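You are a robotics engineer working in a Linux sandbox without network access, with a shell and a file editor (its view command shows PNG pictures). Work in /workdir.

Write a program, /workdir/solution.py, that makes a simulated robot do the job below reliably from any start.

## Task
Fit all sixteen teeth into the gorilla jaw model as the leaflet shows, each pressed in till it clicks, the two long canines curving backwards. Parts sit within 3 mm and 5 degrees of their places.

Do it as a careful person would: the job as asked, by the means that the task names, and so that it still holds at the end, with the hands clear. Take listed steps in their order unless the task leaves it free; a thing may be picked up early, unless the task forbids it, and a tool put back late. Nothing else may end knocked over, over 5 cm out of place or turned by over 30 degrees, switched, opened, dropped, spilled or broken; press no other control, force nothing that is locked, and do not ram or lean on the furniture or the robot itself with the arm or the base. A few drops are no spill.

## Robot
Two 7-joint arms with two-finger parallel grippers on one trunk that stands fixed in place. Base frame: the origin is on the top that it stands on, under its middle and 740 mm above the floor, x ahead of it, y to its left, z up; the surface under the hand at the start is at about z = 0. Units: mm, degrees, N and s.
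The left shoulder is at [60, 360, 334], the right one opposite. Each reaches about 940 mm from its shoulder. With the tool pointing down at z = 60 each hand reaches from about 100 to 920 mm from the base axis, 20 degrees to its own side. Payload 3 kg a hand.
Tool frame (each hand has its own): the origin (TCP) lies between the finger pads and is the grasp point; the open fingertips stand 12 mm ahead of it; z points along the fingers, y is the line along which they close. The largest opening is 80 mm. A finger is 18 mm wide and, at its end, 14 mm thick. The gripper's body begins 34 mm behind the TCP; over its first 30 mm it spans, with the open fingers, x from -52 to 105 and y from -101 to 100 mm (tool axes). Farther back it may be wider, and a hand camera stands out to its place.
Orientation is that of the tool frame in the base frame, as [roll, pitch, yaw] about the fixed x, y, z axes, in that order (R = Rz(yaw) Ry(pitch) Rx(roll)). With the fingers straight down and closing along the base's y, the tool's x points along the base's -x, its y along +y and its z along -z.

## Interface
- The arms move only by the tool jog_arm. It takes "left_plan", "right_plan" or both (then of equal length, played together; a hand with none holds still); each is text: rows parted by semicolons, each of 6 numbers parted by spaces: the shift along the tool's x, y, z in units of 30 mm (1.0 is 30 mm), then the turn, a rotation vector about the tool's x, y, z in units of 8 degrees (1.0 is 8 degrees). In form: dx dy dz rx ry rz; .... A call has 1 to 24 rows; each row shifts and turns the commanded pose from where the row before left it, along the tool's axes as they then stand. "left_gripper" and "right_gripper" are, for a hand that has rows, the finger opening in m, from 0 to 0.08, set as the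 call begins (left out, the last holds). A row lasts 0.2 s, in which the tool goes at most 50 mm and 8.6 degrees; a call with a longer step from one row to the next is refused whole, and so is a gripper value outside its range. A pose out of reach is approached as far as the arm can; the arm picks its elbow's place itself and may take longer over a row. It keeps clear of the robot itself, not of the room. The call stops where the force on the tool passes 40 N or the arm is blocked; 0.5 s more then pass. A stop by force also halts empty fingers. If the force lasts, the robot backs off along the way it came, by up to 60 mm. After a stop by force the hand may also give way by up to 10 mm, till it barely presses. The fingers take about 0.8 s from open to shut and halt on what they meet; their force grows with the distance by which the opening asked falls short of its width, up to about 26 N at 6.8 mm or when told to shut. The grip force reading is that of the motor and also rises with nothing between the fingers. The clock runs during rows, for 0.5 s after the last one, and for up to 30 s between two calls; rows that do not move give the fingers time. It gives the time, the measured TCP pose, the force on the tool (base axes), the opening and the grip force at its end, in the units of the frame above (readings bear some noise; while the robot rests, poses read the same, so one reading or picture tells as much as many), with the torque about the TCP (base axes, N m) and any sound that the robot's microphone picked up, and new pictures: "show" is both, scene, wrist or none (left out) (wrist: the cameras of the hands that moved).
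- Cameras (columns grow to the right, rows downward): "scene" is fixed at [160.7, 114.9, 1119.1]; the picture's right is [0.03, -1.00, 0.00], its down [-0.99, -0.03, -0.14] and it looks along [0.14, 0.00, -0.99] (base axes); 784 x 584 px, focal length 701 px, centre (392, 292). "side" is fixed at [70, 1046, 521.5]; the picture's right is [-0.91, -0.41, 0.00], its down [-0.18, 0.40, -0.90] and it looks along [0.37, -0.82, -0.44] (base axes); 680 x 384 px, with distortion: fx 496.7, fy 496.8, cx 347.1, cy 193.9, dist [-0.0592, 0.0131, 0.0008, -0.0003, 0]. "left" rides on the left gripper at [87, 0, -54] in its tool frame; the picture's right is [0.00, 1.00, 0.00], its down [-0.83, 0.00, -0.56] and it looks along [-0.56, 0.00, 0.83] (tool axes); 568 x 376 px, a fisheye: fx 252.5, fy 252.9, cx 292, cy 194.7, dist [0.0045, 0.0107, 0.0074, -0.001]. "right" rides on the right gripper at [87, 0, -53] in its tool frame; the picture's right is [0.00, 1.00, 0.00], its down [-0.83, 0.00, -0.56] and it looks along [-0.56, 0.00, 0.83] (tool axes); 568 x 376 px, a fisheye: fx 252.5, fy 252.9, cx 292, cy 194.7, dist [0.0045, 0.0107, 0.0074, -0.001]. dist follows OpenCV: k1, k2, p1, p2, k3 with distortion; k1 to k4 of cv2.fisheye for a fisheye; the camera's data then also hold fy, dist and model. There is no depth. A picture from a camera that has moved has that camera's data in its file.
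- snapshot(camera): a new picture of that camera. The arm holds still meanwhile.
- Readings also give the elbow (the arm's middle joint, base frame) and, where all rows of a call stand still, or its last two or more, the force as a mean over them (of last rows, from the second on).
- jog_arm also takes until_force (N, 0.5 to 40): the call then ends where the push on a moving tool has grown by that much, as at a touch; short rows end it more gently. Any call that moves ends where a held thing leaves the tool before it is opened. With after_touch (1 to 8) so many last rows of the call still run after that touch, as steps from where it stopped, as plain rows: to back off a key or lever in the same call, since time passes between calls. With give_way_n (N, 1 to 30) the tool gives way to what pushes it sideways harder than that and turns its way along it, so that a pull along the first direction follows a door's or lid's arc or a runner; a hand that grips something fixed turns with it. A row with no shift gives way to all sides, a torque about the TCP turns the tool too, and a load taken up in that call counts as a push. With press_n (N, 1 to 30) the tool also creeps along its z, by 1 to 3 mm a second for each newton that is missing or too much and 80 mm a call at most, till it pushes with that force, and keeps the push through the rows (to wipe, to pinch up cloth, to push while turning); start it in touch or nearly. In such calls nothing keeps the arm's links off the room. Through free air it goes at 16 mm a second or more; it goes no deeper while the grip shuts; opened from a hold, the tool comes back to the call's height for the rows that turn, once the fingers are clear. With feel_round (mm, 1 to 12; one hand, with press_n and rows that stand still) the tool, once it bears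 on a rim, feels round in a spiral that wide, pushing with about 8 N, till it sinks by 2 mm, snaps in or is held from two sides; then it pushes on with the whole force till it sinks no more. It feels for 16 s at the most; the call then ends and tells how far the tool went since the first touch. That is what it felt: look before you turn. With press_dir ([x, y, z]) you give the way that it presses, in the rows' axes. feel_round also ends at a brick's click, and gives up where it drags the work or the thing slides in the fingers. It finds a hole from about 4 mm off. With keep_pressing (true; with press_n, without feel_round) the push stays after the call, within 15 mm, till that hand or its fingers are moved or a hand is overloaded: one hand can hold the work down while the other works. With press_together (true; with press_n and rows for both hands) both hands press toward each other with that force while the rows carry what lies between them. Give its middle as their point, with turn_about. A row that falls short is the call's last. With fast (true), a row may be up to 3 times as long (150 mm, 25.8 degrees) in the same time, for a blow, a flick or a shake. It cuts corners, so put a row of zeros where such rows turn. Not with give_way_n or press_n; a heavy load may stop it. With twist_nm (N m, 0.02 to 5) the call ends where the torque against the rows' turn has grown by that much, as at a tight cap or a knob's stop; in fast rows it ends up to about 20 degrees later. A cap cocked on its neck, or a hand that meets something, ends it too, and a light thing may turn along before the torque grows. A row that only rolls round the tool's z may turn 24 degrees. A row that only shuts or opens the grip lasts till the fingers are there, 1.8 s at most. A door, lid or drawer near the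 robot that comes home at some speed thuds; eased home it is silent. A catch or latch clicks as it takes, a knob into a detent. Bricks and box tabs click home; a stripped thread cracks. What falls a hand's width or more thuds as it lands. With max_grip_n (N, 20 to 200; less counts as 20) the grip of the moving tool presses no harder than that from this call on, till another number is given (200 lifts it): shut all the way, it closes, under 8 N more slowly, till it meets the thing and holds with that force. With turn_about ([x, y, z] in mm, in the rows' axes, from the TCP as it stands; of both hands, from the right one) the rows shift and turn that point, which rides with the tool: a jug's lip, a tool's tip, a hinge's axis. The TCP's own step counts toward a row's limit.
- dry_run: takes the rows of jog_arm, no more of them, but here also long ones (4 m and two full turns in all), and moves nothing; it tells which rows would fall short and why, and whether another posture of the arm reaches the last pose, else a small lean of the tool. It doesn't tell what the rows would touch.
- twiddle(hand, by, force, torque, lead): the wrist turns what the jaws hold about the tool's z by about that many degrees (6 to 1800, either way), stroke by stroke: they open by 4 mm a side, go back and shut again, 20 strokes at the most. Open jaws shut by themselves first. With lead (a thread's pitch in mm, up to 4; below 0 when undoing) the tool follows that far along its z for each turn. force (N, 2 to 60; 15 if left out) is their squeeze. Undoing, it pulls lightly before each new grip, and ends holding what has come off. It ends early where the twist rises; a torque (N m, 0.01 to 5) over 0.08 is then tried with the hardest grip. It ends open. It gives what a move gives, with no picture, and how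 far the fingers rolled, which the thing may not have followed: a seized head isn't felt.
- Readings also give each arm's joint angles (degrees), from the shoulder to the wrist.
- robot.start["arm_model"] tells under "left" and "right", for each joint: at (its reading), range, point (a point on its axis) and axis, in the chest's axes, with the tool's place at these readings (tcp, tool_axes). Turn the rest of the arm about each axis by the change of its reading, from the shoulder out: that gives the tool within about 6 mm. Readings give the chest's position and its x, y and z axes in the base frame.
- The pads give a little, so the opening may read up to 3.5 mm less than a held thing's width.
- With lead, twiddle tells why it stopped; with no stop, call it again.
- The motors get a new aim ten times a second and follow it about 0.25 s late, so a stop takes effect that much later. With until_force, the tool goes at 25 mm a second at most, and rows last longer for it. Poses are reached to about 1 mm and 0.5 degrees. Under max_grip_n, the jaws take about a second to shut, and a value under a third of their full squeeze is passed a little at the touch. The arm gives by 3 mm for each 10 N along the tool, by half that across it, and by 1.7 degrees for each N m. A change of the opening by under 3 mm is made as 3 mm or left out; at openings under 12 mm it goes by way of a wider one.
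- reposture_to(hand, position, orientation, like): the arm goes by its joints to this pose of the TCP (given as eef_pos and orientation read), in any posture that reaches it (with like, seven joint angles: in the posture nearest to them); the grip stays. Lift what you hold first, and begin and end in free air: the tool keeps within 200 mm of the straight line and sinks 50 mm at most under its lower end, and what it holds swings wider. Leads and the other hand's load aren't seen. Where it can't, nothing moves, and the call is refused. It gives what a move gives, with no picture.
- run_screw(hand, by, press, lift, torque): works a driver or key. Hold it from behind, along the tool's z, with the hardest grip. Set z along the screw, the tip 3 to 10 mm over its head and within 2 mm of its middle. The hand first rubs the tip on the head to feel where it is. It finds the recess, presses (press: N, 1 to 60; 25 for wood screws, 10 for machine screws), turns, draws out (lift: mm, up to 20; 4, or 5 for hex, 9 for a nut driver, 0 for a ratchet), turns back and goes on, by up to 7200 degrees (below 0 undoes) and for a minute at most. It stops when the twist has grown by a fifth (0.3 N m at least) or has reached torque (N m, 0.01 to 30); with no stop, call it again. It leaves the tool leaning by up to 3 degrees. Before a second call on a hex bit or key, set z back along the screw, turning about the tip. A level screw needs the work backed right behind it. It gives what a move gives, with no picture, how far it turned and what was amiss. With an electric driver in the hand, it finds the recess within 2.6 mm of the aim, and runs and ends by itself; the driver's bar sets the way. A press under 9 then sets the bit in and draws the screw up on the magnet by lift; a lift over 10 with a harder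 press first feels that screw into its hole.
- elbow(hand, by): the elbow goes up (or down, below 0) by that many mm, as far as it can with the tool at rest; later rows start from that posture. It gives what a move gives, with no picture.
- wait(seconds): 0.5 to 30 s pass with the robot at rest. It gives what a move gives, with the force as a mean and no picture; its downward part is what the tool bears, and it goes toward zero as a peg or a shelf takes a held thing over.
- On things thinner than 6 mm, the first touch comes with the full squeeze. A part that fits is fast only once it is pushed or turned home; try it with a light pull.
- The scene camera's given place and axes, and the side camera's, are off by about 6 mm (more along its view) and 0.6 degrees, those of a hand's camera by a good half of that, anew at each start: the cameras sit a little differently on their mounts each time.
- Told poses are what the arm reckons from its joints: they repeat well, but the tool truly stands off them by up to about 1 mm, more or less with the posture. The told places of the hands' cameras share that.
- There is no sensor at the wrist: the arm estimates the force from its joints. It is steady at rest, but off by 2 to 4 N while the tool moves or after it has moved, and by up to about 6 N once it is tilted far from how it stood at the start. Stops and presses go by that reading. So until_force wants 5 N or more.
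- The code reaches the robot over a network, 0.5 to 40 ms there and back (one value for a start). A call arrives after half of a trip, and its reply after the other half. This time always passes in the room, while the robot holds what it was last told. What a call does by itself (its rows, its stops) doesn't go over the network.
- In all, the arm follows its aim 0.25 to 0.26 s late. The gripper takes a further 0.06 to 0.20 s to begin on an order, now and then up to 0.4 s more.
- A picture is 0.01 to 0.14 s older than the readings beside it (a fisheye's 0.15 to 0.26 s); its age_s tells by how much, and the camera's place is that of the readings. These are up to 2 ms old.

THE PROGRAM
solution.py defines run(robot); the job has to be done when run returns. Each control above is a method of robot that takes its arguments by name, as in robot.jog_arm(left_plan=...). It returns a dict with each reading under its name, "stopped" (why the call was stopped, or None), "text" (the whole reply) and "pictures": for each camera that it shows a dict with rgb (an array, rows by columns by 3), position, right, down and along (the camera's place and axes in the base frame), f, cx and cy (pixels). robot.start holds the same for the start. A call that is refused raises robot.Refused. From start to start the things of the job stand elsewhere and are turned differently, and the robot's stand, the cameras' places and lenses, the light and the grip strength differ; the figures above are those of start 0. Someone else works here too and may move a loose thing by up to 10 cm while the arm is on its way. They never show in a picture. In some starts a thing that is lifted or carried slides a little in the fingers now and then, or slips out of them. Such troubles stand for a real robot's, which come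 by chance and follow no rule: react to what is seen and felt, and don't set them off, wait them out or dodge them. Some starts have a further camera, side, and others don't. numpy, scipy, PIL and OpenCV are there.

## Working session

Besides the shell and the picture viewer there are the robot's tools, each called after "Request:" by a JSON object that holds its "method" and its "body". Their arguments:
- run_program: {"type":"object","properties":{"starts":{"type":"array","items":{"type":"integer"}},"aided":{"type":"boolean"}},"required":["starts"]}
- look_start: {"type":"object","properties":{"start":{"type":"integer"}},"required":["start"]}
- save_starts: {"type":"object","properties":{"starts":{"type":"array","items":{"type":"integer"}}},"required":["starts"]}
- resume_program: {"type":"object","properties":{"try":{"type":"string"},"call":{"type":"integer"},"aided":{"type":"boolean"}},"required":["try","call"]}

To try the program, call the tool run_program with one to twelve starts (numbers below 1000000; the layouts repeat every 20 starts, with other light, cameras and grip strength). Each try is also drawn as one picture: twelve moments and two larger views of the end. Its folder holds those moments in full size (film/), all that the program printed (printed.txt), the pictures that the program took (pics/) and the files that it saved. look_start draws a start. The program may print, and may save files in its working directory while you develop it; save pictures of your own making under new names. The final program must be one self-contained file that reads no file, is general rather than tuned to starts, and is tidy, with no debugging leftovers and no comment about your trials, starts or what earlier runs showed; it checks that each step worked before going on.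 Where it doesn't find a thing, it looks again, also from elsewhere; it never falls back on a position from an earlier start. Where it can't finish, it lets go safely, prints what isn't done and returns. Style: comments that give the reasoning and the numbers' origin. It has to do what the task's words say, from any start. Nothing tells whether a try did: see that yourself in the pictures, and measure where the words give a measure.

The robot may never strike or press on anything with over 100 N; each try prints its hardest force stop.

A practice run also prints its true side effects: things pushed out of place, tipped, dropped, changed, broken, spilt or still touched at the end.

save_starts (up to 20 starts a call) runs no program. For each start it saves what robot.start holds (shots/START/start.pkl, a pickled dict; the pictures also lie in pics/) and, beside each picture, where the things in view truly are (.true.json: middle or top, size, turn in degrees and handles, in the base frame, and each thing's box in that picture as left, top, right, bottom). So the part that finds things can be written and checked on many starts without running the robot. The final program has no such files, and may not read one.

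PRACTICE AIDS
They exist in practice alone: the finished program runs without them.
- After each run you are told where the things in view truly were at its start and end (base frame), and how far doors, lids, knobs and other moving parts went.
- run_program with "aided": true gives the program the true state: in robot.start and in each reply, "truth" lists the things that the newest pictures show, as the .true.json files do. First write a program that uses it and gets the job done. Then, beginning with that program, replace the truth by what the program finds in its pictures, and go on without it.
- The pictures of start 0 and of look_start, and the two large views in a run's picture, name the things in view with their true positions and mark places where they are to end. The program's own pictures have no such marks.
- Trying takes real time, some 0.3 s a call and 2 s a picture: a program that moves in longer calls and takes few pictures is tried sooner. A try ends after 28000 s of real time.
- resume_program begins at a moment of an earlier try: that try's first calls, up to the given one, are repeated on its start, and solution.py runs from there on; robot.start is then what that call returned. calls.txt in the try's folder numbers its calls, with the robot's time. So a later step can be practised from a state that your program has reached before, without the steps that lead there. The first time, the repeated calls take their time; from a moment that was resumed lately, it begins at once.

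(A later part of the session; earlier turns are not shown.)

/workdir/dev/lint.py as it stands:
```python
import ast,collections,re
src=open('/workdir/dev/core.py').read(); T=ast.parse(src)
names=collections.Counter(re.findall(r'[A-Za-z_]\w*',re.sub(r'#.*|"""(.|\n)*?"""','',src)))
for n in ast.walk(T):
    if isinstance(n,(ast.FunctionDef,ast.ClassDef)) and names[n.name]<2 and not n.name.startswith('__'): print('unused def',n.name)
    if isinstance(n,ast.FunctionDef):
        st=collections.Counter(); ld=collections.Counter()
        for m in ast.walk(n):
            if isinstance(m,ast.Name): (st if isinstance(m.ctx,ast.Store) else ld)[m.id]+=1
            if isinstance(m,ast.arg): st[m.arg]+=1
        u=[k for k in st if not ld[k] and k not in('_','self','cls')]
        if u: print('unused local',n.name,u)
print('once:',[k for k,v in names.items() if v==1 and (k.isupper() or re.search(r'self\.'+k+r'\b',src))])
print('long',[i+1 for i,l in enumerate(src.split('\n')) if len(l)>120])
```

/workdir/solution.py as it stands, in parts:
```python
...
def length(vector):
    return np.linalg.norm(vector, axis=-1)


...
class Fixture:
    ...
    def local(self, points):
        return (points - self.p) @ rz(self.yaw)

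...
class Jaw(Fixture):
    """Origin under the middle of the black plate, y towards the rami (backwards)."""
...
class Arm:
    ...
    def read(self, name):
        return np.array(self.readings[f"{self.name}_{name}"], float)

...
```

Request:
{"method": "run_program", "body": {"starts": [300,312,313,314,315,316,317,318,319,320,321,323]}}

```text
start 300: the program ran to its end; ended at 1993 s after 1178 calls; force stops 1, the hardest at 40 N; side effects: none; picture: runs/068_start300/film.png
truly, at the start (base frame, mm): gorilla jaw model middle [262.0, 138.0, 47.0], turned 99.0 degrees; molar tooth middle [322.0, 343.0, 11.0], turned 59.0 degrees; incisor tooth middle [472.0, 367.0, 7.0], turned 156.0 degrees; canine tooth middle [468.0, 590.0, 11.0], turned 41.0 degrees; premolar tooth middle [475.0, 393.0, 10.0], turned 3.0 degrees; molar tooth middle [302.0, 430.0, 12.0], turned 6.0 degrees; incisor tooth middle [530.0, 376.0, 9.0], turned 90.0 degrees; molar tooth middle [339.0, 498.0, 12.0], turned -173.0 degrees; premolar tooth middle [511.0, 265.0, 10.0], turned 136.0 degrees; molar tooth middle [335.0, -188.0, 11.0], turned -134.0 degrees; premolar tooth middle [277.0, -150.0, 10.0], turned 123.0 degrees; incisor tooth middle [319.0, -27.0, 7.0], turned 150.0 degrees; molar tooth middle [524.0, -125.0, 11.0], turned -16.0 degrees; premolar tooth middle [515.0, -202.0, 10.0], turned -57.0 degrees; canine tooth middle [455.0, 91.0, 11.0], turned 175.0 degrees; molar tooth middle [533.0, 44.0, 11.0], turned 162.0 degrees
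truly, at the end (base frame, mm): gorilla jaw model middle [262.0, 138.0, 47.0], turned 99.0 degrees; molar tooth middle [279.0, 90.0, 52.0], turned -81.0 degrees; incisor tooth middle [362.0, 127.0, 55.0], turned -81.0 degrees; canine tooth middle [353.0, 103.0, 63.0], turned 98.0 degrees; premolar tooth middle [312.0, 197.0, 53.0], turned -82.0 degrees; molar tooth middle [249.0, 86.0, 52.0], turned 99.0 degrees; incisor tooth middle [361.0, 145.0, 55.0], turned -80.0 degrees; molar tooth middle [203.0, 180.0, 52.0], turned 98.0 degrees; premolar tooth middle [305.0, 95.0, 53.0], turned -81.0 degrees; molar tooth middle [219.0, 81.0, 52.0], turned 99.0 degrees; premolar tooth middle [328.0, 98.0, 53.0], turned -81.0 degrees; incisor tooth middle [359.0, 163.0, 55.0], turned 99.0 degrees; molar tooth middle [263.0, 189.0, 52.0], turned 99.0 degrees; premolar tooth middle [290.0, 193.0, 53.0], turned -80.0 degrees; canine tooth middle [337.0, 200.0, 63.0], turned 98.0 degrees; molar tooth middle [233.0, 184.0, 52.0], turned 97.0 degrees
Beginning anew: from close by, there is no room to take the molar.
Beginning anew: the tooth slipped out.
Beginning anew: the premolar didn't come along.
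All sixteen teeth have clicked home.

start 312: the program ran to its end; ended at 2310 s after 1302 calls; force stops 0; side effects: none; picture: runs/068_start312/film.png
truly, at the start (base frame, mm): gorilla jaw model middle [263.0, 69.0, 47.0], turned -91.0 degrees; molar tooth middle [457.0, 341.0, 11.0], turned 143.0 degrees; incisor tooth middle [438.0, 428.0, 9.0], turned -54.0 degrees; canine tooth middle [386.0, 211.0, 11.0], turned -6.0 degrees; premolar tooth middle [445.0, 480.0, 10.0], turned 38.0 degrees; molar tooth middle [252.0, 355.0, 12.0], turned 13.0 degrees; incisor tooth middle [269.0, 447.0, 9.0], turned 86.0 degrees; molar tooth middle [258.0, 315.0, 12.0], turned -152.0 degrees; premolar tooth middle [430.0, 220.0, 10.0], turned -21.0 degrees; molar tooth middle [251.0, -101.0, 11.0], turned -129.0 degrees; premolar tooth middle [316.0, -307.0, 10.0], turned -26.0 degrees; incisor tooth middle [472.0, -130.0, 7.0], turned -115.0 degrees; molar tooth middle [473.0, -182.0, 11.0], turned 111.0 degrees; premolar tooth middle [371.0, -265.0, 10.0], turned 45.0 degrees; canine tooth middle [399.0, -365.0, 11.0], turned -80.0 degrees; molar tooth middle [448.0, -58.0, 11.0], turned 86.0 degrees
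truly, at the end (base frame, mm): gorilla jaw model middle [263.0, 69.0, 47.0], turned -91.0 degrees; molar tooth middle [253.0, 19.0, 52.0], turned 89.0 degrees; incisor tooth middle [164.0, 61.0, 55.0], turned 89.0 degrees; canine tooth middle [178.0, 21.0, 63.0], turned -91.0 degrees; premolar tooth middle [228.0, 119.0, 53.0], turned -91.0 degrees; molar tooth middle [285.0, 119.0, 52.0], turned 89.0 degrees; incisor tooth middle [164.0, 79.0, 55.0], turned 88.0 degrees; molar tooth middle [254.0, 119.0, 52.0], turned 89.0 degrees; premolar tooth middle [205.0, 120.0, 53.0], turned -91.0 degrees; molar tooth middle [315.0, 118.0, 52.0], turned -91.0 degrees; premolar tooth middle [226.0, 19.0, 53.0], turned -91.0 degrees; incisor tooth middle [166.0, 97.0, 55.0], turned 90.0 degrees; molar tooth middle [283.0, 19.0, 52.0], turned 90.0 degrees; premolar tooth middle [204.0, 20.0, 53.0], turned -91.0 degrees; canine tooth middle [179.0, 119.0, 63.0], turned -91.0 degrees; molar tooth middle [314.0, 18.0, 52.0], turned 89.0 degrees
Beginning anew: from close by, there is no room to take the molar.
Beginning anew: from close by, there is no room to take the incisor.
All sixteen teeth have clicked home.

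start 313: the program ran to its end; ended at 2554 s after 1305 calls; force stops 0; side effects: none; picture: runs/068_start313/film.png
truly, at the start (base frame, mm): gorilla jaw model middle [386.0, -10.0, 47.0], turned -90.0 degrees; molar tooth middle [260.0, 323.0, 11.0], turned -140.0 degrees; incisor tooth middle [466.0, 100.0, 7.0], turned 59.0 degrees; canine tooth middle [351.0, 374.0, 11.0], turned 5.0 degrees; premolar tooth middle [237.0, 151.0, 10.0], turned 23.0 degrees; molar tooth middle [342.0, 105.0, 12.0], turned -147.0 degrees; incisor tooth middle [218.0, 246.0, 9.0], turned -64.0 degrees; molar tooth middle [440.0, 336.0, 12.0], turned -121.0 degrees; premolar tooth middle [484.0, 174.0, 10.0], turned 23.0 degrees; molar tooth middle [320.0, -132.0, 11.0], turned 64.0 degrees; premolar tooth middle [473.0, -399.0, 10.0], turned -43.0 degrees; incisor tooth middle [427.0, -144.0, 7.0], turned 21.0 degrees; molar tooth middle [247.0, -328.0, 11.0], turned 11.0 degrees; premolar tooth middle [430.0, -256.0, 10.0], turned 162.0 degrees; canine tooth middle [327.0, -452.0, 11.0], turned -171.0 degrees; molar tooth middle [281.0, -228.0, 11.0], turned 3.0 degrees
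truly, at the end (base frame, mm): gorilla jaw model middle [386.0, -10.0, 47.0], turned -90.0 degrees; molar tooth middle [407.0, 40.0, 52.0], turned -90.0 degrees; incisor tooth middle [289.0, -37.0, 55.0], turned 90.0 degrees; canine tooth middle [302.0, -59.0, 63.0], turned -90.0 degrees; premolar tooth middle [350.0, 40.0, 53.0], turned -91.0 degrees; molar tooth middle [377.0, 40.0, 52.0], turned -90.0 degrees; incisor tooth middle [287.0, -1.0, 55.0], turned -88.0 degrees; molar tooth middle [407.0, -60.0, 52.0], turned 90.0 degrees; premolar tooth middle [350.0, -60.0, 53.0], turned -91.0 degrees; molar tooth middle [438.0, 40.0, 52.0], turned -90.0 degrees; premolar tooth middle [328.0, 40.0, 53.0], turned -91.0 degrees; incisor tooth middle [289.0, 17.0, 55.0], turned 91.0 degrees; molar tooth middle [376.0, -60.0, 52.0], turned 90.0 degrees; premolar tooth middle [327.0, -60.0, 53.0], turned -90.0 degrees; canine tooth middle [302.0, 39.0, 63.0], turned -90.0 degrees; molar tooth middle [437.0, -60.0, 52.0], turned 90.0 degrees
Beginning anew: the incisor didn't come along.
Beginning anew: the incisor didn't come along.
Beginning anew: the incisor didn't come along.
Beginning anew: the tooth slipped out.
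Beginning anew: the tooth slipped out.
Beginning anew: the incisor isn't where it was.
Beginning anew: from close by, there is no room to take the incisor.
Beginning anew: from close by, there is no room to take the incisor.
Beginning anew: from close by, there is no room to take the incisor.
All sixteen teeth have clicked home.

start 314: the program ran to its end; ended at 1873 s after 1111 calls; force stops 0; side effects: none; picture: runs/068_start314/film.png
truly, at the start (base frame, mm): gorilla jaw model middle [376.0, -60.0, 47.0], turned -91.0 degrees; molar tooth middle [458.0, 146.0, 11.0], turned -87.0 degrees; incisor tooth middle [241.0, 256.0, 9.0], turned 14.0 degrees; canine tooth middle [464.0, 274.0, 11.0], turned -104.0 degrees; premolar tooth middle [254.0, 71.0, 10.0], turned -83.0 degrees; molar tooth middle [295.0, 196.0, 11.0], turned 59.0 degrees; incisor tooth middle [212.0, 226.0, 9.0], turned -45.0 degrees; molar tooth middle [431.0, 362.0, 12.0], turned 33.0 degrees; premolar tooth middle [470.0, 331.0, 10.0], turned -71.0 degrees; molar tooth middle [416.0, -199.0, 11.0], turned -51.0 degrees; premolar tooth middle [350.0, -443.0, 10.0], turned -94.0 degrees; incisor tooth middle [349.0, -491.0, 7.0], turned 81.0 degrees; molar tooth middle [233.0, -313.0, 11.0], turned -124.0 degrees; premolar tooth middle [230.0, -248.0, 10.0], turned 116.0 degrees; canine tooth middle [477.0, -392.0, 11.0], turned -38.0 degrees; molar tooth middle [479.0, -320.0, 11.0], turned -82.0 degrees
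truly, at the end (base frame, mm): gorilla jaw model middle [375.0, -60.0, 47.0], turned -91.0 degrees; molar tooth middle [397.0, -10.0, 52.0], turned -91.0 degrees; incisor tooth middle [276.0, -67.0, 55.0], turned -90.0 degrees; canine tooth middle [291.0, -108.0, 63.0], turned -91.0 degrees; premolar tooth middle [318.0, -9.0, 53.0], turned -91.0 degrees; molar tooth middle [396.0, -110.0, 52.0], turned 89.0 degrees; incisor tooth middle [278.0, -85.0, 55.0], turned -89.0 degrees; molar tooth middle [428.0, -10.0, 52.0], turned -91.0 degrees; premolar tooth middle [339.0, -109.0, 53.0], turned -90.0 degrees; molar tooth middle [426.0, -110.0, 52.0], turned -92.0 degrees; premolar tooth middle [316.0, -109.0, 53.0], turned -91.0 degrees; incisor tooth middle [279.0, -32.0, 55.0], turned 90.0 degrees; molar tooth middle [367.0, -10.0, 52.0], turned -92.0 degrees; premolar tooth middle [340.0, -9.0, 53.0], turned -90.0 degrees; canine tooth middle [292.0, -10.0, 63.0], turned -91.0 degrees; molar tooth middle [365.0, -110.0, 52.0], turned 89.0 degrees
Beginning anew: the tooth slipped out.
Beginning anew: from close by, there is no room to take the incisor.
All sixteen teeth have clicked home.

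start 315: the program ran to its end; ended at 1969 s after 1151 calls; force stops 0; side effects: none; picture: runs/068_start315/film.png
truly, at the start (base frame, mm): gorilla jaw model middle [335.0, 87.0, 47.0], turned -84.0 degrees; molar tooth middle [503.0, 374.0, 11.0], turned -140.0 degrees; incisor tooth middle [356.0, 429.0, 9.0], turned -179.0 degrees; canine tooth middle [209.0, 309.0, 11.0], turned 72.0 degrees; premolar tooth middle [532.0, 98.0, 10.0], turned 28.0 degrees; molar tooth middle [504.0, 297.0, 12.0], turned -158.0 degrees; incisor tooth middle [512.0, 429.0, 9.0], turned 86.0 degrees; molar tooth middle [517.0, 237.0, 12.0], turned 98.0 degrees; premolar tooth middle [279.0, 241.0, 10.0], turned -161.0 degrees; molar tooth middle [506.0, -160.0, 11.0], turned 18.0 degrees; premolar tooth middle [295.0, -157.0, 10.0], turned -141.0 degrees; incisor tooth middle [460.0, -317.0, 7.0], turned -125.0 degrees; molar tooth middle [521.0, -278.0, 11.0], turned -27.0 degrees; premolar tooth middle [525.0, -77.0, 10.0], turned -149.0 degrees; canine tooth middle [237.0, -68.0, 11.0], turned 159.0 degrees; molar tooth middle [465.0, -73.0, 11.0], turned -117.0 degrees
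truly, at the end (base frame, mm): gorilla jaw model middle [335.0, 87.0, 47.0], turned -84.0 degrees; molar tooth middle [392.0, 43.0, 52.0], turned 97.0 degrees; incisor tooth middle [236.0, 103.0, 55.0], turned -84.0 degrees; canine tooth middle [257.0, 30.0, 63.0], turned -86.0 degrees; premolar tooth middle [294.0, 133.0, 53.0], turned -83.0 degrees; molar tooth middle [331.0, 36.0, 52.0], turned 96.0 degrees; incisor tooth middle [236.0, 86.0, 55.0], turned -83.0 degrees; molar tooth middle [362.0, 40.0, 52.0], turned 95.0 degrees; premolar tooth middle [272.0, 131.0, 53.0], turned 93.0 degrees; molar tooth middle [381.0, 142.0, 52.0], turned -84.0 degrees; premolar tooth middle [283.0, 31.0, 53.0], turned 95.0 degrees; incisor tooth middle [238.0, 68.0, 55.0], turned 97.0 degrees; molar tooth middle [351.0, 139.0, 52.0], turned -84.0 degrees; premolar tooth middle [305.0, 34.0, 53.0], turned -85.0 degrees; canine tooth middle [246.0, 127.0, 63.0], turned -87.0 degrees; molar tooth middle [321.0, 136.0, 52.0], turned -85.0 degrees
Beginning anew: from close by, there is no room to take the molar.
Beginning anew: the tooth slipped out.
Beginning anew: from close by, there is no room to take the incisor.
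Beginning anew: the incisor didn't come along.
Beginning anew: the incisor didn't come along.
Beginning anew: from close by, there is no room to take the incisor.
Beginning anew: the hand met something on its way down to the incisor.
All sixteen teeth have clicked home.

start 316: the program ran to its end; ended at 2148 s after 1207 calls; force stops 0; side effects: none; picture: runs/068_start316/film.png
truly, at the start (base frame, mm): gorilla jaw model middle [354.0, -12.0, 47.0], turned 91.0 degrees; molar tooth middle [449.0, 361.0, 11.0], turned -143.0 degrees; incisor tooth middle [496.0, 250.0, 7.0], turned 134.0 degrees; canine tooth middle [248.0, 351.0, 11.0], turned -147.0 degrees; premolar tooth middle [509.0, 284.0, 10.0], turned -42.0 degrees; molar tooth middle [451.0, 112.0, 12.0], turned -42.0 degrees; incisor tooth middle [180.0, 348.0, 9.0], turned -23.0 degrees; molar tooth middle [276.0, 158.0, 12.0], turned -137.0 degrees; premolar tooth middle [481.0, 174.0, 10.0], turned -95.0 degrees; molar tooth middle [335.0, -321.0, 11.0], turned 112.0 degrees; premolar tooth middle [535.0, -183.0, 10.0], turned 55.0 degrees; incisor tooth middle [472.0, -169.0, 7.0], turned -96.0 degrees; molar tooth middle [435.0, -413.0, 11.0], turned 96.0 degrees; premolar tooth middle [295.0, -371.0, 10.0], turned -27.0 degrees; canine tooth middle [291.0, -275.0, 11.0], turned 138.0 degrees; molar tooth middle [301.0, -180.0, 11.0], turned 108.0 degrees
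truly, at the end (base frame, mm): gorilla jaw model middle [354.0, -12.0, 47.0], turned 91.0 degrees; molar tooth middle [333.0, -63.0, 52.0], turned -89.0 degrees; incisor tooth middle [452.0, -1.0, 55.0], turned -88.0 degrees; canine tooth middle [437.0, 39.0, 63.0], turned 90.0 degrees; premolar tooth middle [390.0, -61.0, 53.0], turned -88.0 degrees; molar tooth middle [364.0, -62.0, 52.0], turned -88.0 degrees; incisor tooth middle [451.0, -37.0, 55.0], turned -88.0 degrees; molar tooth middle [301.0, 37.0, 52.0], turned -89.0 degrees; premolar tooth middle [388.0, 39.0, 53.0], turned -89.0 degrees; molar tooth middle [362.0, 38.0, 52.0], turned 90.0 degrees; premolar tooth middle [413.0, -61.0, 53.0], turned -88.0 degrees; incisor tooth middle [450.0, 17.0, 55.0], turned 91.0 degrees; molar tooth middle [303.0, -63.0, 52.0], turned -89.0 degrees; premolar tooth middle [411.0, 39.0, 53.0], turned -90.0 degrees; canine tooth middle [439.0, -59.0, 63.0], turned 92.0 degrees; molar tooth middle [331.0, 37.0, 52.0], turned 91.0 degrees
Beginning anew: from close by, there is no room to take the incisor.
All sixteen teeth have clicked home.

start 317: the program ran to its end; ended at 2241 s after 1234 calls; force stops 0; side effects: none; picture: runs/068_start317/film.png
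truly, at the start (base frame, mm): gorilla jaw model middle [407.0, -4.0, 47.0], turned -92.0 degrees; molar tooth middle [312.0, 168.0, 11.0], turned 52.0 degrees; incisor tooth middle [295.0, 293.0, 9.0], turned -96.0 degrees; canine tooth middle [379.0, 370.0, 11.0], turned -145.0 degrees; premolar tooth middle [499.0, 200.0, 10.0], turned -152.0 degrees; molar tooth middle [377.0, 399.0, 12.0], turned -101.0 degrees; incisor tooth middle [380.0, 114.0, 9.0], turned 29.0 degrees; molar tooth middle [345.0, 358.0, 12.0], turned 26.0 degrees; premolar tooth middle [482.0, 267.0, 10.0], turned 4.0 degrees; molar tooth middle [501.0, -302.0, 11.0], turned -41.0 degrees; premolar tooth middle [329.0, -403.0, 10.0], turned 66.0 degrees; incisor tooth middle [327.0, -290.0, 7.0], turned -123.0 degrees; molar tooth middle [252.0, -149.0, 11.0], turned 156.0 degrees; premolar tooth middle [522.0, -211.0, 10.0], turned 123.0 degrees; canine tooth middle [253.0, -199.0, 11.0], turned 120.0 degrees; molar tooth middle [480.0, -134.0, 11.0], turned -5.0 degrees
truly, at the end (base frame, mm): gorilla jaw model middle [407.0, -5.0, 47.0], turned -92.0 degrees; molar tooth middle [460.0, 44.0, 52.0], turned -92.0 degrees; incisor tooth middle [311.0, 25.0, 55.0], turned 89.0 degrees; canine tooth middle [321.0, -51.0, 63.0], turned -94.0 degrees; premolar tooth middle [347.0, -53.0, 53.0], turned -92.0 degrees; molar tooth middle [457.0, -56.0, 52.0], turned 88.0 degrees; incisor tooth middle [308.0, 7.0, 55.0], turned -91.0 degrees; molar tooth middle [427.0, -55.0, 52.0], turned 88.0 degrees; premolar tooth middle [370.0, -53.0, 53.0], turned -92.0 degrees; molar tooth middle [399.0, 46.0, 52.0], turned -92.0 degrees; premolar tooth middle [373.0, 47.0, 53.0], turned -93.0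 degrees; incisor tooth middle [308.0, -10.0, 55.0], turned 89.0 degrees; molar tooth middle [430.0, 45.0, 52.0], turned -92.0 degrees; premolar tooth middle [350.0, 47.0, 53.0], turned -92.0 degrees; canine tooth middle [325.0, 47.0, 63.0], turned -91.0 degrees; molar tooth middle [396.0, -54.0, 52.0], turned 88.0 degrees
Beginning anew: from close by, there is no room to take the molar.
Beginning anew: the incisor isn't where it was.
All sixteen teeth have clicked home.

start 318: the program ran to its end; ended at 2008 s after 1187 calls; force stops 0; side effects: none; picture: runs/068_start318/film.png
truly, at the start (base frame, mm): gorilla jaw model middle [373.0, 40.0, 47.0], turned -90.0 degrees; molar tooth middle [340.0, 464.0, 11.0], turned 0.0 degrees; incisor tooth middle [440.0, 271.0, 9.0], turned 24.0 degrees; canine tooth middle [505.0, 384.0, 11.0], turned 66.0 degrees; premolar tooth middle [290.0, 277.0, 10.0], turned -178.0 degrees; molar tooth middle [433.0, 221.0, 12.0], turned 44.0 degrees; incisor tooth middle [440.0, 193.0, 9.0], turned -54.0 degrees; molar tooth middle [315.0, 416.0, 12.0], turned 136.0 degrees; premolar tooth middle [255.0, 195.0, 10.0], turned -107.0 degrees; molar tooth middle [485.0, -245.0, 11.0], turned -126.0 degrees; premolar tooth middle [418.0, -384.0, 10.0], turned -153.0 degrees; incisor tooth middle [273.0, -88.0, 7.0], turned -16.0 degrees; molar tooth middle [270.0, -326.0, 11.0], turned 104.0 degrees; premolar tooth middle [439.0, -307.0, 10.0], turned -58.0 degrees; canine tooth middle [463.0, -107.0, 11.0], turned -14.0 degrees; molar tooth middle [227.0, -144.0, 11.0], turned 117.0 degrees
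truly, at the end (base frame, mm): gorilla jaw model middle [373.0, 40.0, 47.0], turned -90.0 degrees; molar tooth middle [364.0, -10.0, 52.0], turned 89.0 degrees; incisor tooth middle [276.0, 14.0, 55.0], turned -91.0 degrees; canine tooth middle [289.0, -9.0, 63.0], turned -90.0 degrees; premolar tooth middle [337.0, -10.0, 53.0], turned 89.0 degrees; molar tooth middle [364.0, 90.0, 52.0], turned 89.0 degrees; incisor tooth middle [274.0, 49.0, 55.0], turned 90.0 degrees; molar tooth middle [425.0, -10.0, 52.0], turned 90.0 degrees; premolar tooth middle [315.0, -10.0, 53.0], turned 90.0 degrees; molar tooth middle [425.0, 90.0, 52.0], turned -91.0 degrees; premolar tooth middle [337.0, 90.0, 53.0], turned 90.0 degrees; incisor tooth middle [274.0, 31.0, 55.0], turned 91.0 degrees; molar tooth middle [394.0, 90.0, 52.0], turned -91.0 degrees; premolar tooth middle [315.0, 90.0, 53.0], turned 89.0 degrees; canine tooth middle [289.0, 89.0, 63.0], turned -89.0 degrees; molar tooth middle [394.0, -10.0, 52.0], turned 89.0 degrees
Beginning anew: the incisor isn't where it was.
All sixteen teeth have clicked home.

start 319: the program ran to its end; ended at 2003 s after 1143 calls; force stops 0; side effects: none; picture: runs/068_start319/film.png
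truly, at the start (base frame, mm): gorilla jaw model middle [297.0, -22.0, 47.0], turned -83.0 degrees; molar tooth middle [389.0, 417.0, 11.0], turned -161.0 degrees; incisor tooth middle [358.0, 91.0, 9.0], turned 114.0 degrees; canine tooth middle [266.0, 241.0, 11.0], turned 84.0 degrees; premolar tooth middle [499.0, -76.0, 10.0], turned -97.0 degrees; molar tooth middle [295.0, 156.0, 12.0], turned 91.0 degrees; incisor tooth middle [469.0, 392.0, 9.0], turned -41.0 degrees; molar tooth middle [471.0, 159.0, 13.0], turned -113.0 degrees; premolar tooth middle [406.0, 372.0, 10.0], turned -8.0 degrees; molar tooth middle [275.0, -298.0, 11.0], turned 78.0 degrees; premolar tooth middle [280.0, -201.0, 10.0], turned -17.0 degrees; incisor tooth middle [462.0, -414.0, 7.0], turned 164.0 degrees; molar tooth middle [511.0, -30.0, 11.0], turned 87.0 degrees; premolar tooth middle [391.0, -404.0, 10.0], turned -33.0 degrees; canine tooth middle [467.0, -286.0, 11.0], turned -97.0 degrees; molar tooth middle [490.0, -162.0, 11.0], turned 108.0 degrees
truly, at the end (base frame, mm): gorilla jaw model middle [297.0, -22.0, 47.0], turned -82.0 degrees; molar tooth middle [325.0, -69.0, 52.0], turned 97.0 degrees; incisor tooth middle [205.0, -62.0, 55.0], turned -82.0 degrees; canine tooth middle [207.0, 15.0, 63.0], turned -82.0 degrees; premolar tooth middle [233.0, 20.0, 53.0], turned 98.0 degrees; molar tooth middle [312.0, 30.0, 52.0], turned 97.0 degrees; incisor tooth middle [200.0, -44.0, 55.0], turned -83.0 degrees; molar tooth middle [281.0, 26.0, 52.0], turned 98.0 degrees; premolar tooth middle [246.0, -80.0, 53.0], turned -82.0 degrees; molar tooth middle [295.0, -73.0, 52.0], turned 98.0 degrees; premolar tooth middle [268.0, -77.0, 53.0], turned -81.0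 degrees; incisor tooth middle [197.0, -9.0, 55.0], turned -83.0 degrees; molar tooth middle [355.0, -65.0, 52.0], turned 97.0 degrees; premolar tooth middle [255.0, 23.0, 53.0], turned 97.0 degrees; canine tooth middle [220.0, -82.0, 63.0], turned -82.0 degrees; molar tooth middle [342.0, 34.0, 52.0], turned -83.0 degrees
Beginning anew: from close by, there is no room to take the molar.
Beginning anew: from close by, there is no room to take the incisor.
All sixteen teeth have clicked home.

start 320: the program ran to its end; ended at 2149 s after 1205 calls; force stops 1, the hardest at 40 N; side effects: none; picture: runs/068_start320/film.png
truly, at the start (base frame, mm): gorilla jaw model middle [263.0, 138.0, 47.0], turned 99.0 degrees; molar tooth middle [323.0, 343.0, 11.0], turned 59.0 degrees; incisor tooth middle [472.0, 367.0, 7.0], turned 156.0 degrees; canine tooth middle [468.0, 590.0, 11.0], turned 41.0 degrees; premolar tooth middle [476.0, 393.0, 10.0], turned 3.0 degrees; molar tooth middle [302.0, 430.0, 12.0], turned 6.0 degrees; incisor tooth middle [530.0, 376.0, 9.0], turned 90.0 degrees; molar tooth middle [339.0, 498.0, 12.0], turned -173.0 degrees; premolar tooth middle [511.0, 264.0, 10.0], turned 136.0 degrees; molar tooth middle [335.0, -188.0, 11.0], turned -134.0 degrees; premolar tooth middle [277.0, -150.0, 10.0], turned 123.0 degrees; incisor tooth middle [319.0, -27.0, 7.0], turned 150.0 degrees; molar tooth middle [524.0, -125.0, 11.0], turned -16.0 degrees; premolar tooth middle [515.0, -202.0, 10.0], turned -57.0 degrees; canine tooth middle [455.0, 91.0, 11.0], turned 175.0 degrees; molar tooth middle [533.0, 44.0, 11.0], turned 162.0 degrees
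truly, at the end (base frame, mm): gorilla jaw model middle [262.0, 138.0, 47.0], turned 99.0 degrees; molar tooth middle [219.0, 81.0, 52.0], turned 99.0 degrees; incisor tooth middle [354.0, 179.0, 55.0], turned -81.0 degrees; canine tooth middle [352.0, 103.0, 63.0], turned 98.0 degrees; premolar tooth middle [312.0, 196.0, 53.0], turned -81.0 degrees; molar tooth middle [279.0, 90.0, 52.0], turned 99.0 degrees; incisor tooth middle [362.0, 127.0, 55.0], turned -81.0 degrees; molar tooth middle [203.0, 179.0, 52.0], turned 99.0 degrees; premolar tooth middle [305.0, 94.0, 53.0], turned -82.0 degrees; molar tooth middle [249.0, 85.0, 52.0], turned 99.0 degrees; premolar tooth middle [327.0, 98.0, 53.0], turned -82.0 degrees; incisor tooth middle [358.0, 162.0, 55.0], turned 98.0 degrees; molar tooth middle [263.0, 189.0, 52.0], turned 99.0 degrees; premolar tooth middle [289.0, 193.0, 53.0], turned -82.0 degrees; canine tooth middle [337.0, 200.0, 63.0], turned 100.0 degrees; molar tooth middle [233.0, 184.0, 52.0], turned 99.0 degrees
Beginning anew: from close by, there is no room to take the molar.
All sixteen teeth have clicked home.

start 321: the program ran to its end; ended at 1676 s after 1031 calls; force stops 0; side effects: none; picture: runs/068_start321/film.png
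truly, at the start (base frame, mm): gorilla jaw model middle [294.0, -56.0, 47.0], turned -103.0 degrees; molar tooth middle [308.0, 107.0, 12.0], turned -118.0 degrees; incisor tooth middle [471.0, -181.0, 9.0], turned 32.0 degrees; canine tooth middle [509.0, -9.0, 11.0], turned 118.0 degrees; premolar tooth middle [418.0, 337.0, 10.0], turned -105.0 degrees; molar tooth middle [484.0, 168.0, 12.0], turned -45.0 degrees; incisor tooth middle [325.0, 352.0, 9.0], turned -7.0 degrees; molar tooth middle [297.0, 314.0, 12.0], turned 100.0 degrees; premolar tooth middle [486.0, 40.0, 10.0], turned 160.0 degrees; molar tooth middle [442.0, -448.0, 11.0], turned 61.0 degrees; premolar tooth middle [479.0, -307.0, 10.0], turned -89.0 degrees; incisor tooth middle [533.0, -300.0, 7.0], turned 4.0 degrees; molar tooth middle [298.0, -257.0, 11.0], turned 64.0 degrees; premolar tooth middle [331.0, -378.0, 10.0], turned -80.0 degrees; canine tooth middle [558.0, -464.0, 11.0], turned -142.0 degrees; molar tooth middle [342.0, -451.0, 11.0], turned -161.0 degrees
truly, at the end (base frame, mm): gorilla jaw model middle [294.0, -57.0, 47.0], turned -103.0 degrees; molar tooth middle [274.0, -103.0, 52.0], turned -103.0 degrees; incisor tooth middle [194.0, -61.0, 55.0], turned -103.0 degrees; canine tooth middle [223.0, 10.0, 63.0], turned -104.0 degrees; premolar tooth middle [248.0, -97.0, 53.0], turned -104.0 degrees; molar tooth middle [303.0, -110.0, 52.0], turned 77.0 degrees; incisor tooth middle [200.0, -25.0, 55.0], turned -102.0 degrees; molar tooth middle [356.0, -20.0, 52.0], turned 76.0 degrees; premolar tooth middle [271.0, 0.0, 53.0], turned 76.0 degrees; molar tooth middle [333.0, -117.0, 52.0], turned 77.0 degrees; premolar tooth middle [249.0, 5.0, 53.0], turned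 77.0 degrees; incisor tooth middle [196.0, -43.0, 55.0], turned 77.0 degrees; molar tooth middle [296.0, -6.0, 52.0], turned -104.0 degrees; premolar tooth middle [226.0, -92.0, 53.0], turned -105.0 degrees; canine tooth middle [201.0, -85.0, 63.0], turned -104.0 degrees; molar tooth middle [326.0, -13.0, 52.0], turned -104.0 degrees
All sixteen teeth have clicked home.

start 323: the program ran to its end; ended at 2089 s after 1172 calls; force stops 0; side effects: none; picture: runs/068_start323/film.png
truly, at the start (base frame, mm): gorilla jaw model middle [379.0, 145.0, 47.0], turned -82.0 degrees; molar tooth middle [310.0, 297.0, 11.0], turned -34.0 degrees; incisor tooth middle [457.0, 533.0, 7.0], turned -95.0 degrees; canine tooth middle [344.0, 437.0, 11.0], turned 120.0 degrees; premolar tooth middle [482.0, 348.0, 10.0], turned -171.0 degrees; molar tooth middle [518.0, 401.0, 12.0], turned 10.0 degrees; incisor tooth middle [323.0, 383.0, 7.0], turned -75.0 degrees; molar tooth middle [486.0, 428.0, 12.0], turned -88.0 degrees; premolar tooth middle [435.0, 520.0, 10.0], turned 30.0 degrees; molar tooth middle [381.0, -253.0, 11.0], turned -152.0 degrees; premolar tooth middle [528.0, 0.0, 10.0], turned 74.0 degrees; incisor tooth middle [478.0, -198.0, 7.0], turned 106.0 degrees; molar tooth middle [477.0, -32.0, 11.0], turned -171.0 degrees; premolar tooth middle [328.0, -275.0, 10.0], turned 96.0 degrees; canine tooth middle [304.0, -166.0, 11.0], turned -50.0 degrees; molar tooth middle [490.0, -96.0, 11.0], turned -82.0 degrees
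truly, at the end (base frame, mm): gorilla jaw model middle [380.0, 146.0, 47.0], turned -82.0 degrees; molar tooth middle [408.0, 99.0, 52.0], turned 99.0 degrees; incisor tooth middle [283.0, 123.0, 55.0], turned -82.0 degrees; canine tooth middle [290.0, 182.0, 63.0], turned -82.0 degrees; premolar tooth middle [329.0, 88.0, 53.0], turned -82.0 degrees; molar tooth middle [424.0, 202.0, 52.0], turned -82.0 degrees; incisor tooth middle [280.0, 158.0, 55.0], turned 100.0 degrees; molar tooth middle [378.0, 95.0, 52.0], turned -82.0 degrees; premolar tooth middle [315.0, 187.0, 53.0], turned -81.0 degrees; molar tooth middle [394.0, 198.0, 52.0], turned -81.0 degrees; premolar tooth middle [337.0, 190.0, 53.0], turned -82.0 degrees; incisor tooth middle [280.0, 140.0, 55.0], turned 98.0 degrees; molar tooth middle [438.0, 103.0, 52.0], turned 98.0 degrees; premolar tooth middle [352.0, 91.0, 53.0], turned 98.0 degrees; canine tooth middle [304.0, 85.0, 63.0], turned -84.0 degrees; molar tooth middle [363.0, 194.0, 52.0], turned -81.0 degrees
Beginning anew: the incisor isn't where it was.
All sixteen teeth have clicked home.
```

```bash
cd /workdir; cmp solution.py dev/final_068.py && cmp solution.py runs/068_start323/solution.py && echo same; python dev/lint.py; grep -n -E "open\(|truth|pickle|imwrite|np\.save|np\.load" solution.py | head; grep -n "print(" solution.py | cut -c1-140
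python - <<'EOF'
import glob,os,cv2,numpy as np
ims=[]
for d in sorted(glob.glob('runs/068_start*')):
    f=max(glob.glob(d+'/pics/*.png'),key=lambda f:int(os.path.basename(f).split('_')[0]))
    im=cv2.resize(cv2.imread(f)[25:345,172:412],None,fx=1.6,fy=1.6,interpolation=cv2.INTER_CUBIC)
    cv2.putText(im,d[-3:],(5,24),0,.8,(0,255,255),2); ims.append(im)
cv2.imwrite('v/ends_068.png',np.vstack([np.hstack(ims[:6]),np.hstack(ims[6:])]))
EOF
grep -c "slipped out" runs/068_start*/printed.txt | tr '\n' ' '
```

```text
same
once: ['INTER_LINEAR', 'MORPH_OPEN', 'DIST_L2', 'TM_CCORR']
long []
1899:                print(f"Beginning anew: the {socket.kind} that clicked isn't in its socket.")
2156:                print(f"Beginning anew: {setback}.")
2160:        print(f"Not every {kind} could be fitted; going on with the other teeth.")
2169:                print(f"Trying again: {setback}.")
2174:            print("Not done: the jaw and the racks weren't found, so no tooth is fitted.")
2183:        print(f"Not done: {', '.join(undone)}." if undone else "All sixteen teeth have clicked home.")
runs/068_start300/printed.txt:1 runs/068_start312/printed.txt:0 runs/068_start313/printed.txt:2 runs/068_start314/printed.txt:1 runs/068_start315/printed.txt:1 runs/068_start316/printed.txt:0 runs/068_start317/printed.txt:0 runs/068_start318/printed.txt:0 runs/068_start319/printed.txt:0 runs/068_start320/printed.txt:0 runs/068_start321/printed.txt:0 runs/068_start323/printed.txt:0 
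```

View /workdir/v/ends_068.png

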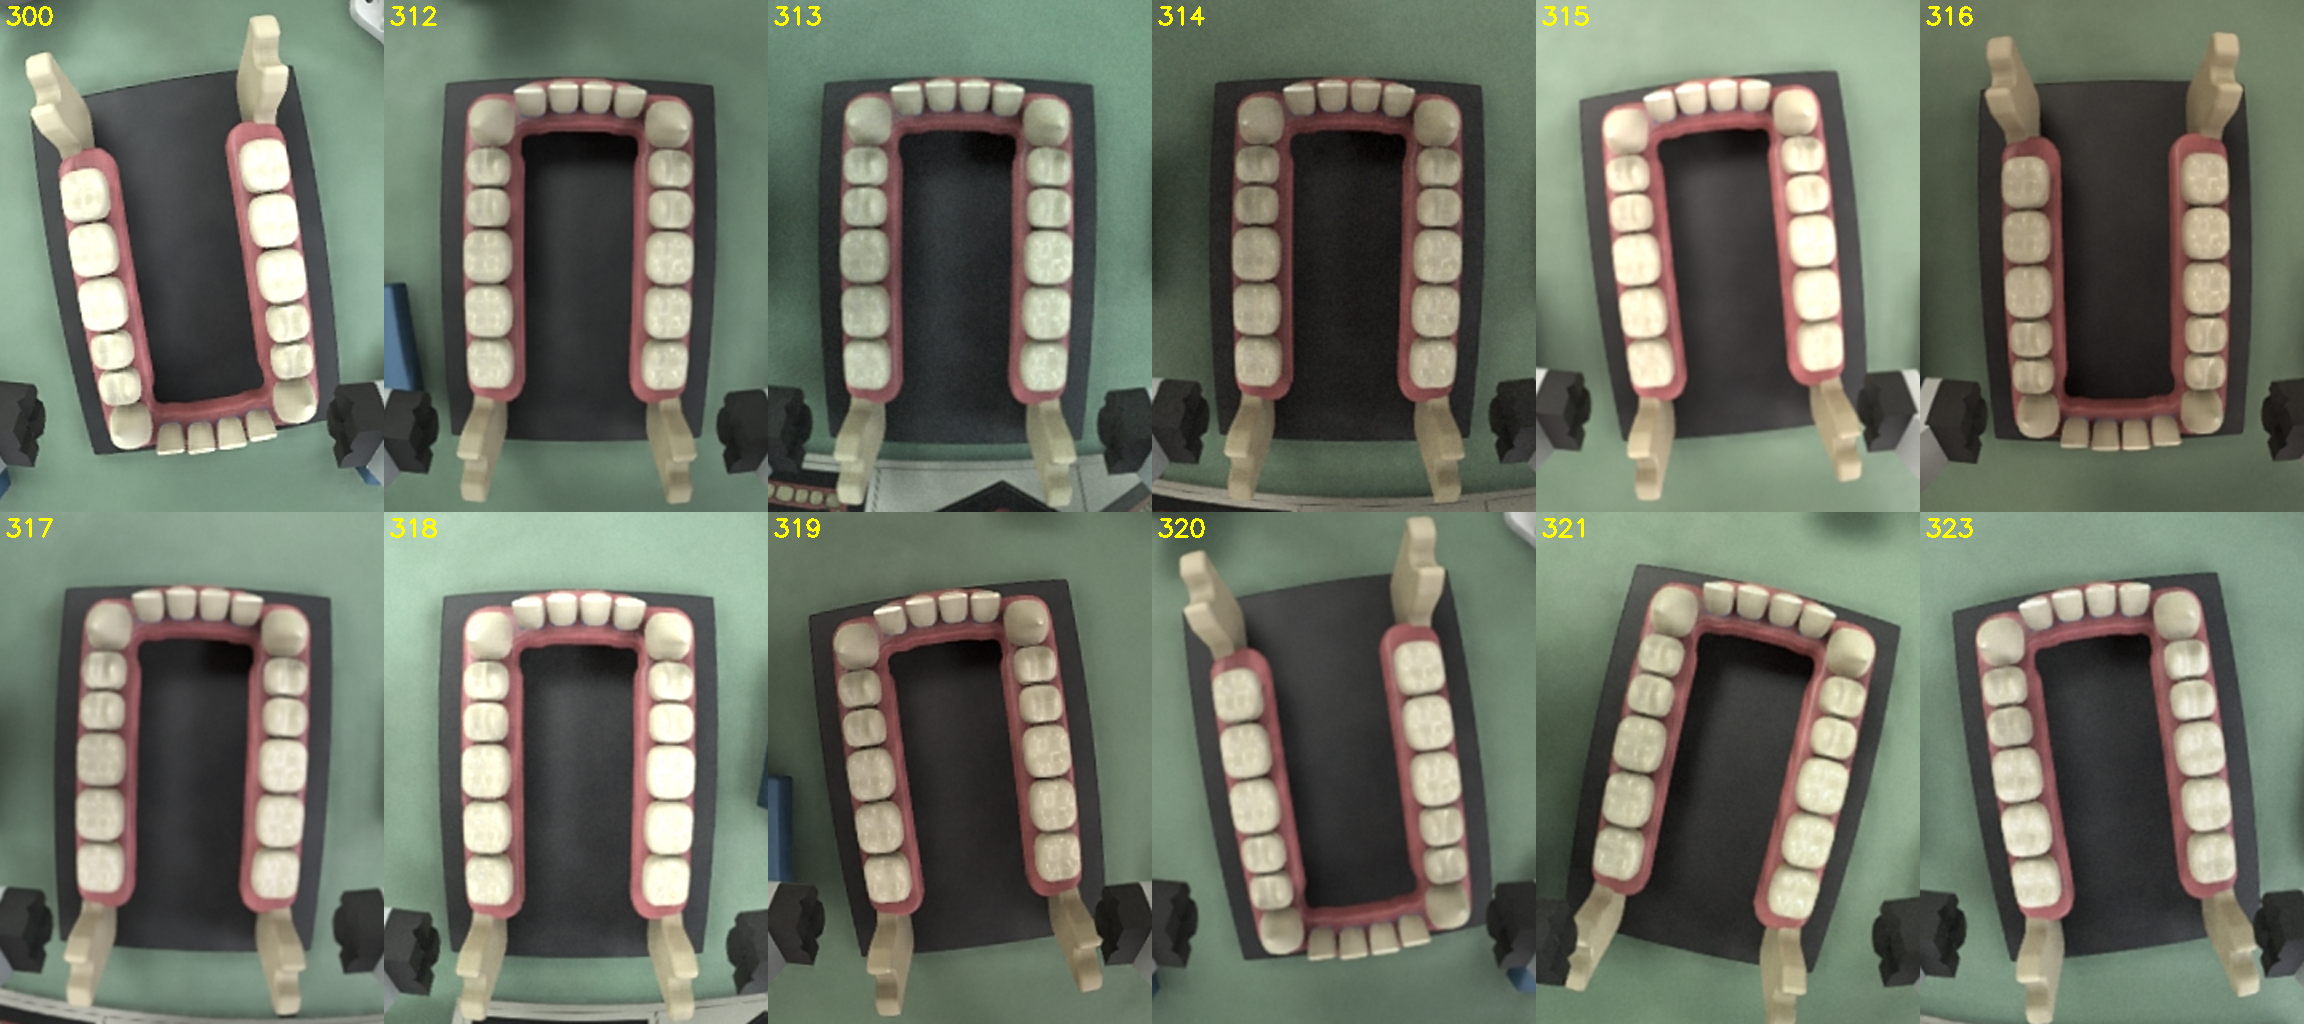

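View /workdir/runs/068_start320/film.png

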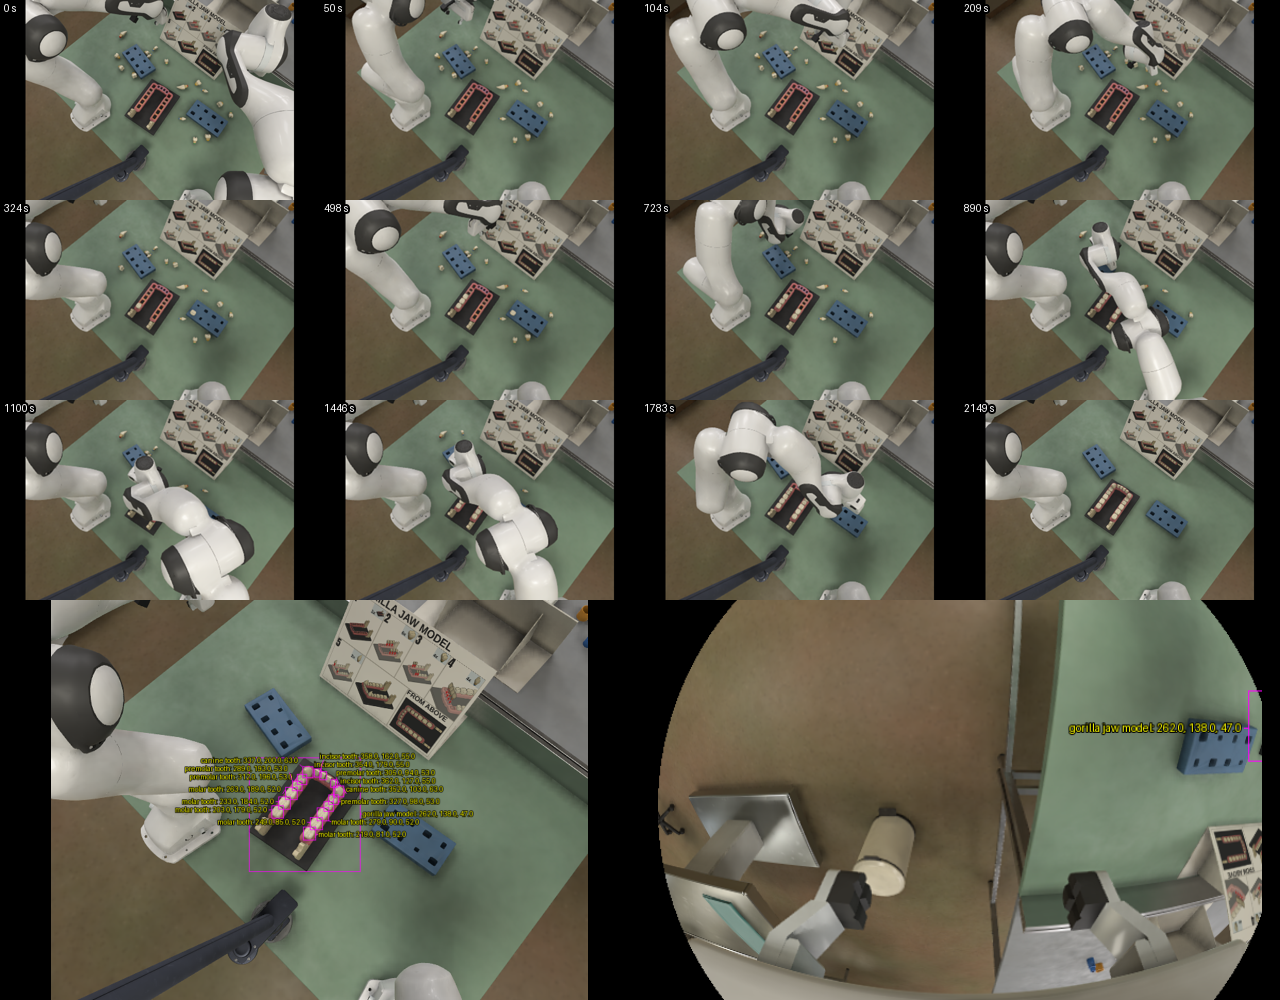

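```bash
cd /workdir; cat > dev/t79.py <<'EOF'
exec(open('/workdir/solution.py').read())
D='''300 262 138 99|279 90 -81|362 127 -81|353 103 98|312 197 -82|249 86 99|361 145 -80|203 180 98|305 95 -81|219 81 99|328 98 -81|359 163 99|263 189 99|290 193 -80|337 200 98|233 184 97
312 263 69 -91|253 19 89|164 61 89|178 21 -91|228 119 -91|285 119 89|164 79 88|254 119 89|205 120 -91|315 118 -91|226 19 -91|166 97 90|283 19 90|204 20 -91|179 119 -91|314 18 89
313 386 -10 -90|407 40 -90|289 -37 90|302 -59 -90|350 40 -91|377 40 -90|287 -1 -88|407 -60 90|350 -60 -91|438 40 -90|328 40 -91|289 17 91|376 -60 90|327 -60 -90|302 39 -90|437 -60 90
314 375 -60 -91|397 -10 -91|276 -67 -90|291 -108 -91|318 -9 -91|396 -110 89|278 -85 -89|428 -10 -91|339 -109 -90|426 -110 -92|316 -109 -91|279 -32 90|367 -10 -92|340 -9 -90|292 -10 -91|365 -110 89
315 335 87 -84|392 43 97|236 103 -84|257 30 -86|294 133 -83|331 36 96|236 86 -83|362 40 95|272 131 93|381 142 -84|283 31 95|238 68 97|351 139 -84|305 34 -85|246 127 -87|321 136 -85
316 354 -12 91|333 -63 -89|452 -1 -88|437 39 90|390 -61 -88|364 -62 -88|451 -37 -88|301 37 -89|388 39 -89|362 38 90|413 -61 -88|450 17 91|303 -63 -89|411 39 -90|439 -59 92|331 37 91
317 407 -5 -92|460 44 -92|311 25 89|321 -51 -94|347 -53 -92|457 -56 88|308 7 -91|427 -55 88|370 -53 -92|399 46 -92|373 47 -93|308 -10 89|430 45 -92|350 47 -92|325 47 -91|396 -54 88
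318 373 40 -90|364 -10 89|276 14 -91|289 -9 -90|337 -10 89|364 90 89|274 49 90|425 -10 90|315 -10 90|425 90 -91|337 90 90|274 31 91|394 90 -91|315 90 89|289 89 -89|394 -10 89
319 297 -22 -82|325 -69 97|205 -62 -82|207 15 -82|233 20 98|312 30 97|200 -44 -83|281 26 98|246 -80 -82|295 -73 98|268 -77 -81|197 -9 -83|355 -65 97|255 23 97|220 -82 -82|342 34 -83
320 262 138 99|219 81 99|354 179 -81|352 103 98|312 196 -81|279 90 99|362 127 -81|203 179 99|305 94 -82|249 85 99|327 98 -82|358 162 98|263 189 99|289 193 -82|337 200 100|233 184 99
321 294 -57 -103|274 -103 -103|194 -61 -103|223 10 -104|248 -97 -104|303 -110 77|200 -25 -102|356 -20 76|271 0 76|333 -117 77|249 5 77|196 -43 77|296 -6 -104|226 -92 -105|201 -85 -104|326 -13 -104
323 380 146 -82|408 99 99|283 123 -82|290 182 -82|329 88 -82|424 202 -82|280 158 100|378 95 -82|315 187 -81|394 198 -81|337 190 -82|280 140 98|438 103 98|352 91 98|304 85 -84|363 194 -81'''
for line in D.split('\n'):
    (s,x,y,a),*T=[list(map(int,p.split())) for p in line.split('|')]
    jaw=Jaw(a,np.array([x,y,0.]),Jaw.SOCKETS); ds=[];ang=[];used=set()
    for k,(tx,ty,ta) in zip('micpmimpmpimpcm',T):
        l=jaw.local(np.array([tx,ty,0.]))[:2]
        d,i=min((length(l-(h.x,h.y)),i) for i,h in enumerate(jaw.holes) if h.kind[0]==k); used.add(i); ds.append(d)
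        m=360 if k=='c' else 180; ang.append(abs((ta-a+m/2)%m-m/2))
    print(s,len(used),'sockets, worst %.1f mm %.0f deg'%(max(ds),max(ang)))
EOF
python dev/t79.py; cmp solution.py dev/final_068.py && echo clean
```

```text
300 15 sockets, worst 1.2 mm 2 deg
312 15 sockets, worst 1.7 mm 1 deg
313 15 sockets, worst 1.0 mm 2 deg
314 15 sockets, worst 1.5 mm 2 deg
315 15 sockets, worst 1.6 mm 3 deg
316 15 sockets, worst 1.5 mm 1 deg
317 15 sockets, worst 1.1 mm 2 deg
318 15 sockets, worst 1.0 mm 1 deg
319 15 sockets, worst 1.4 mm 1 deg
320 15 sockets, worst 1.5 mm 1 deg
321 15 sockets, worst 1.8 mm 2 deg
323 15 sockets, worst 1.8 mm 2 deg
clean
```

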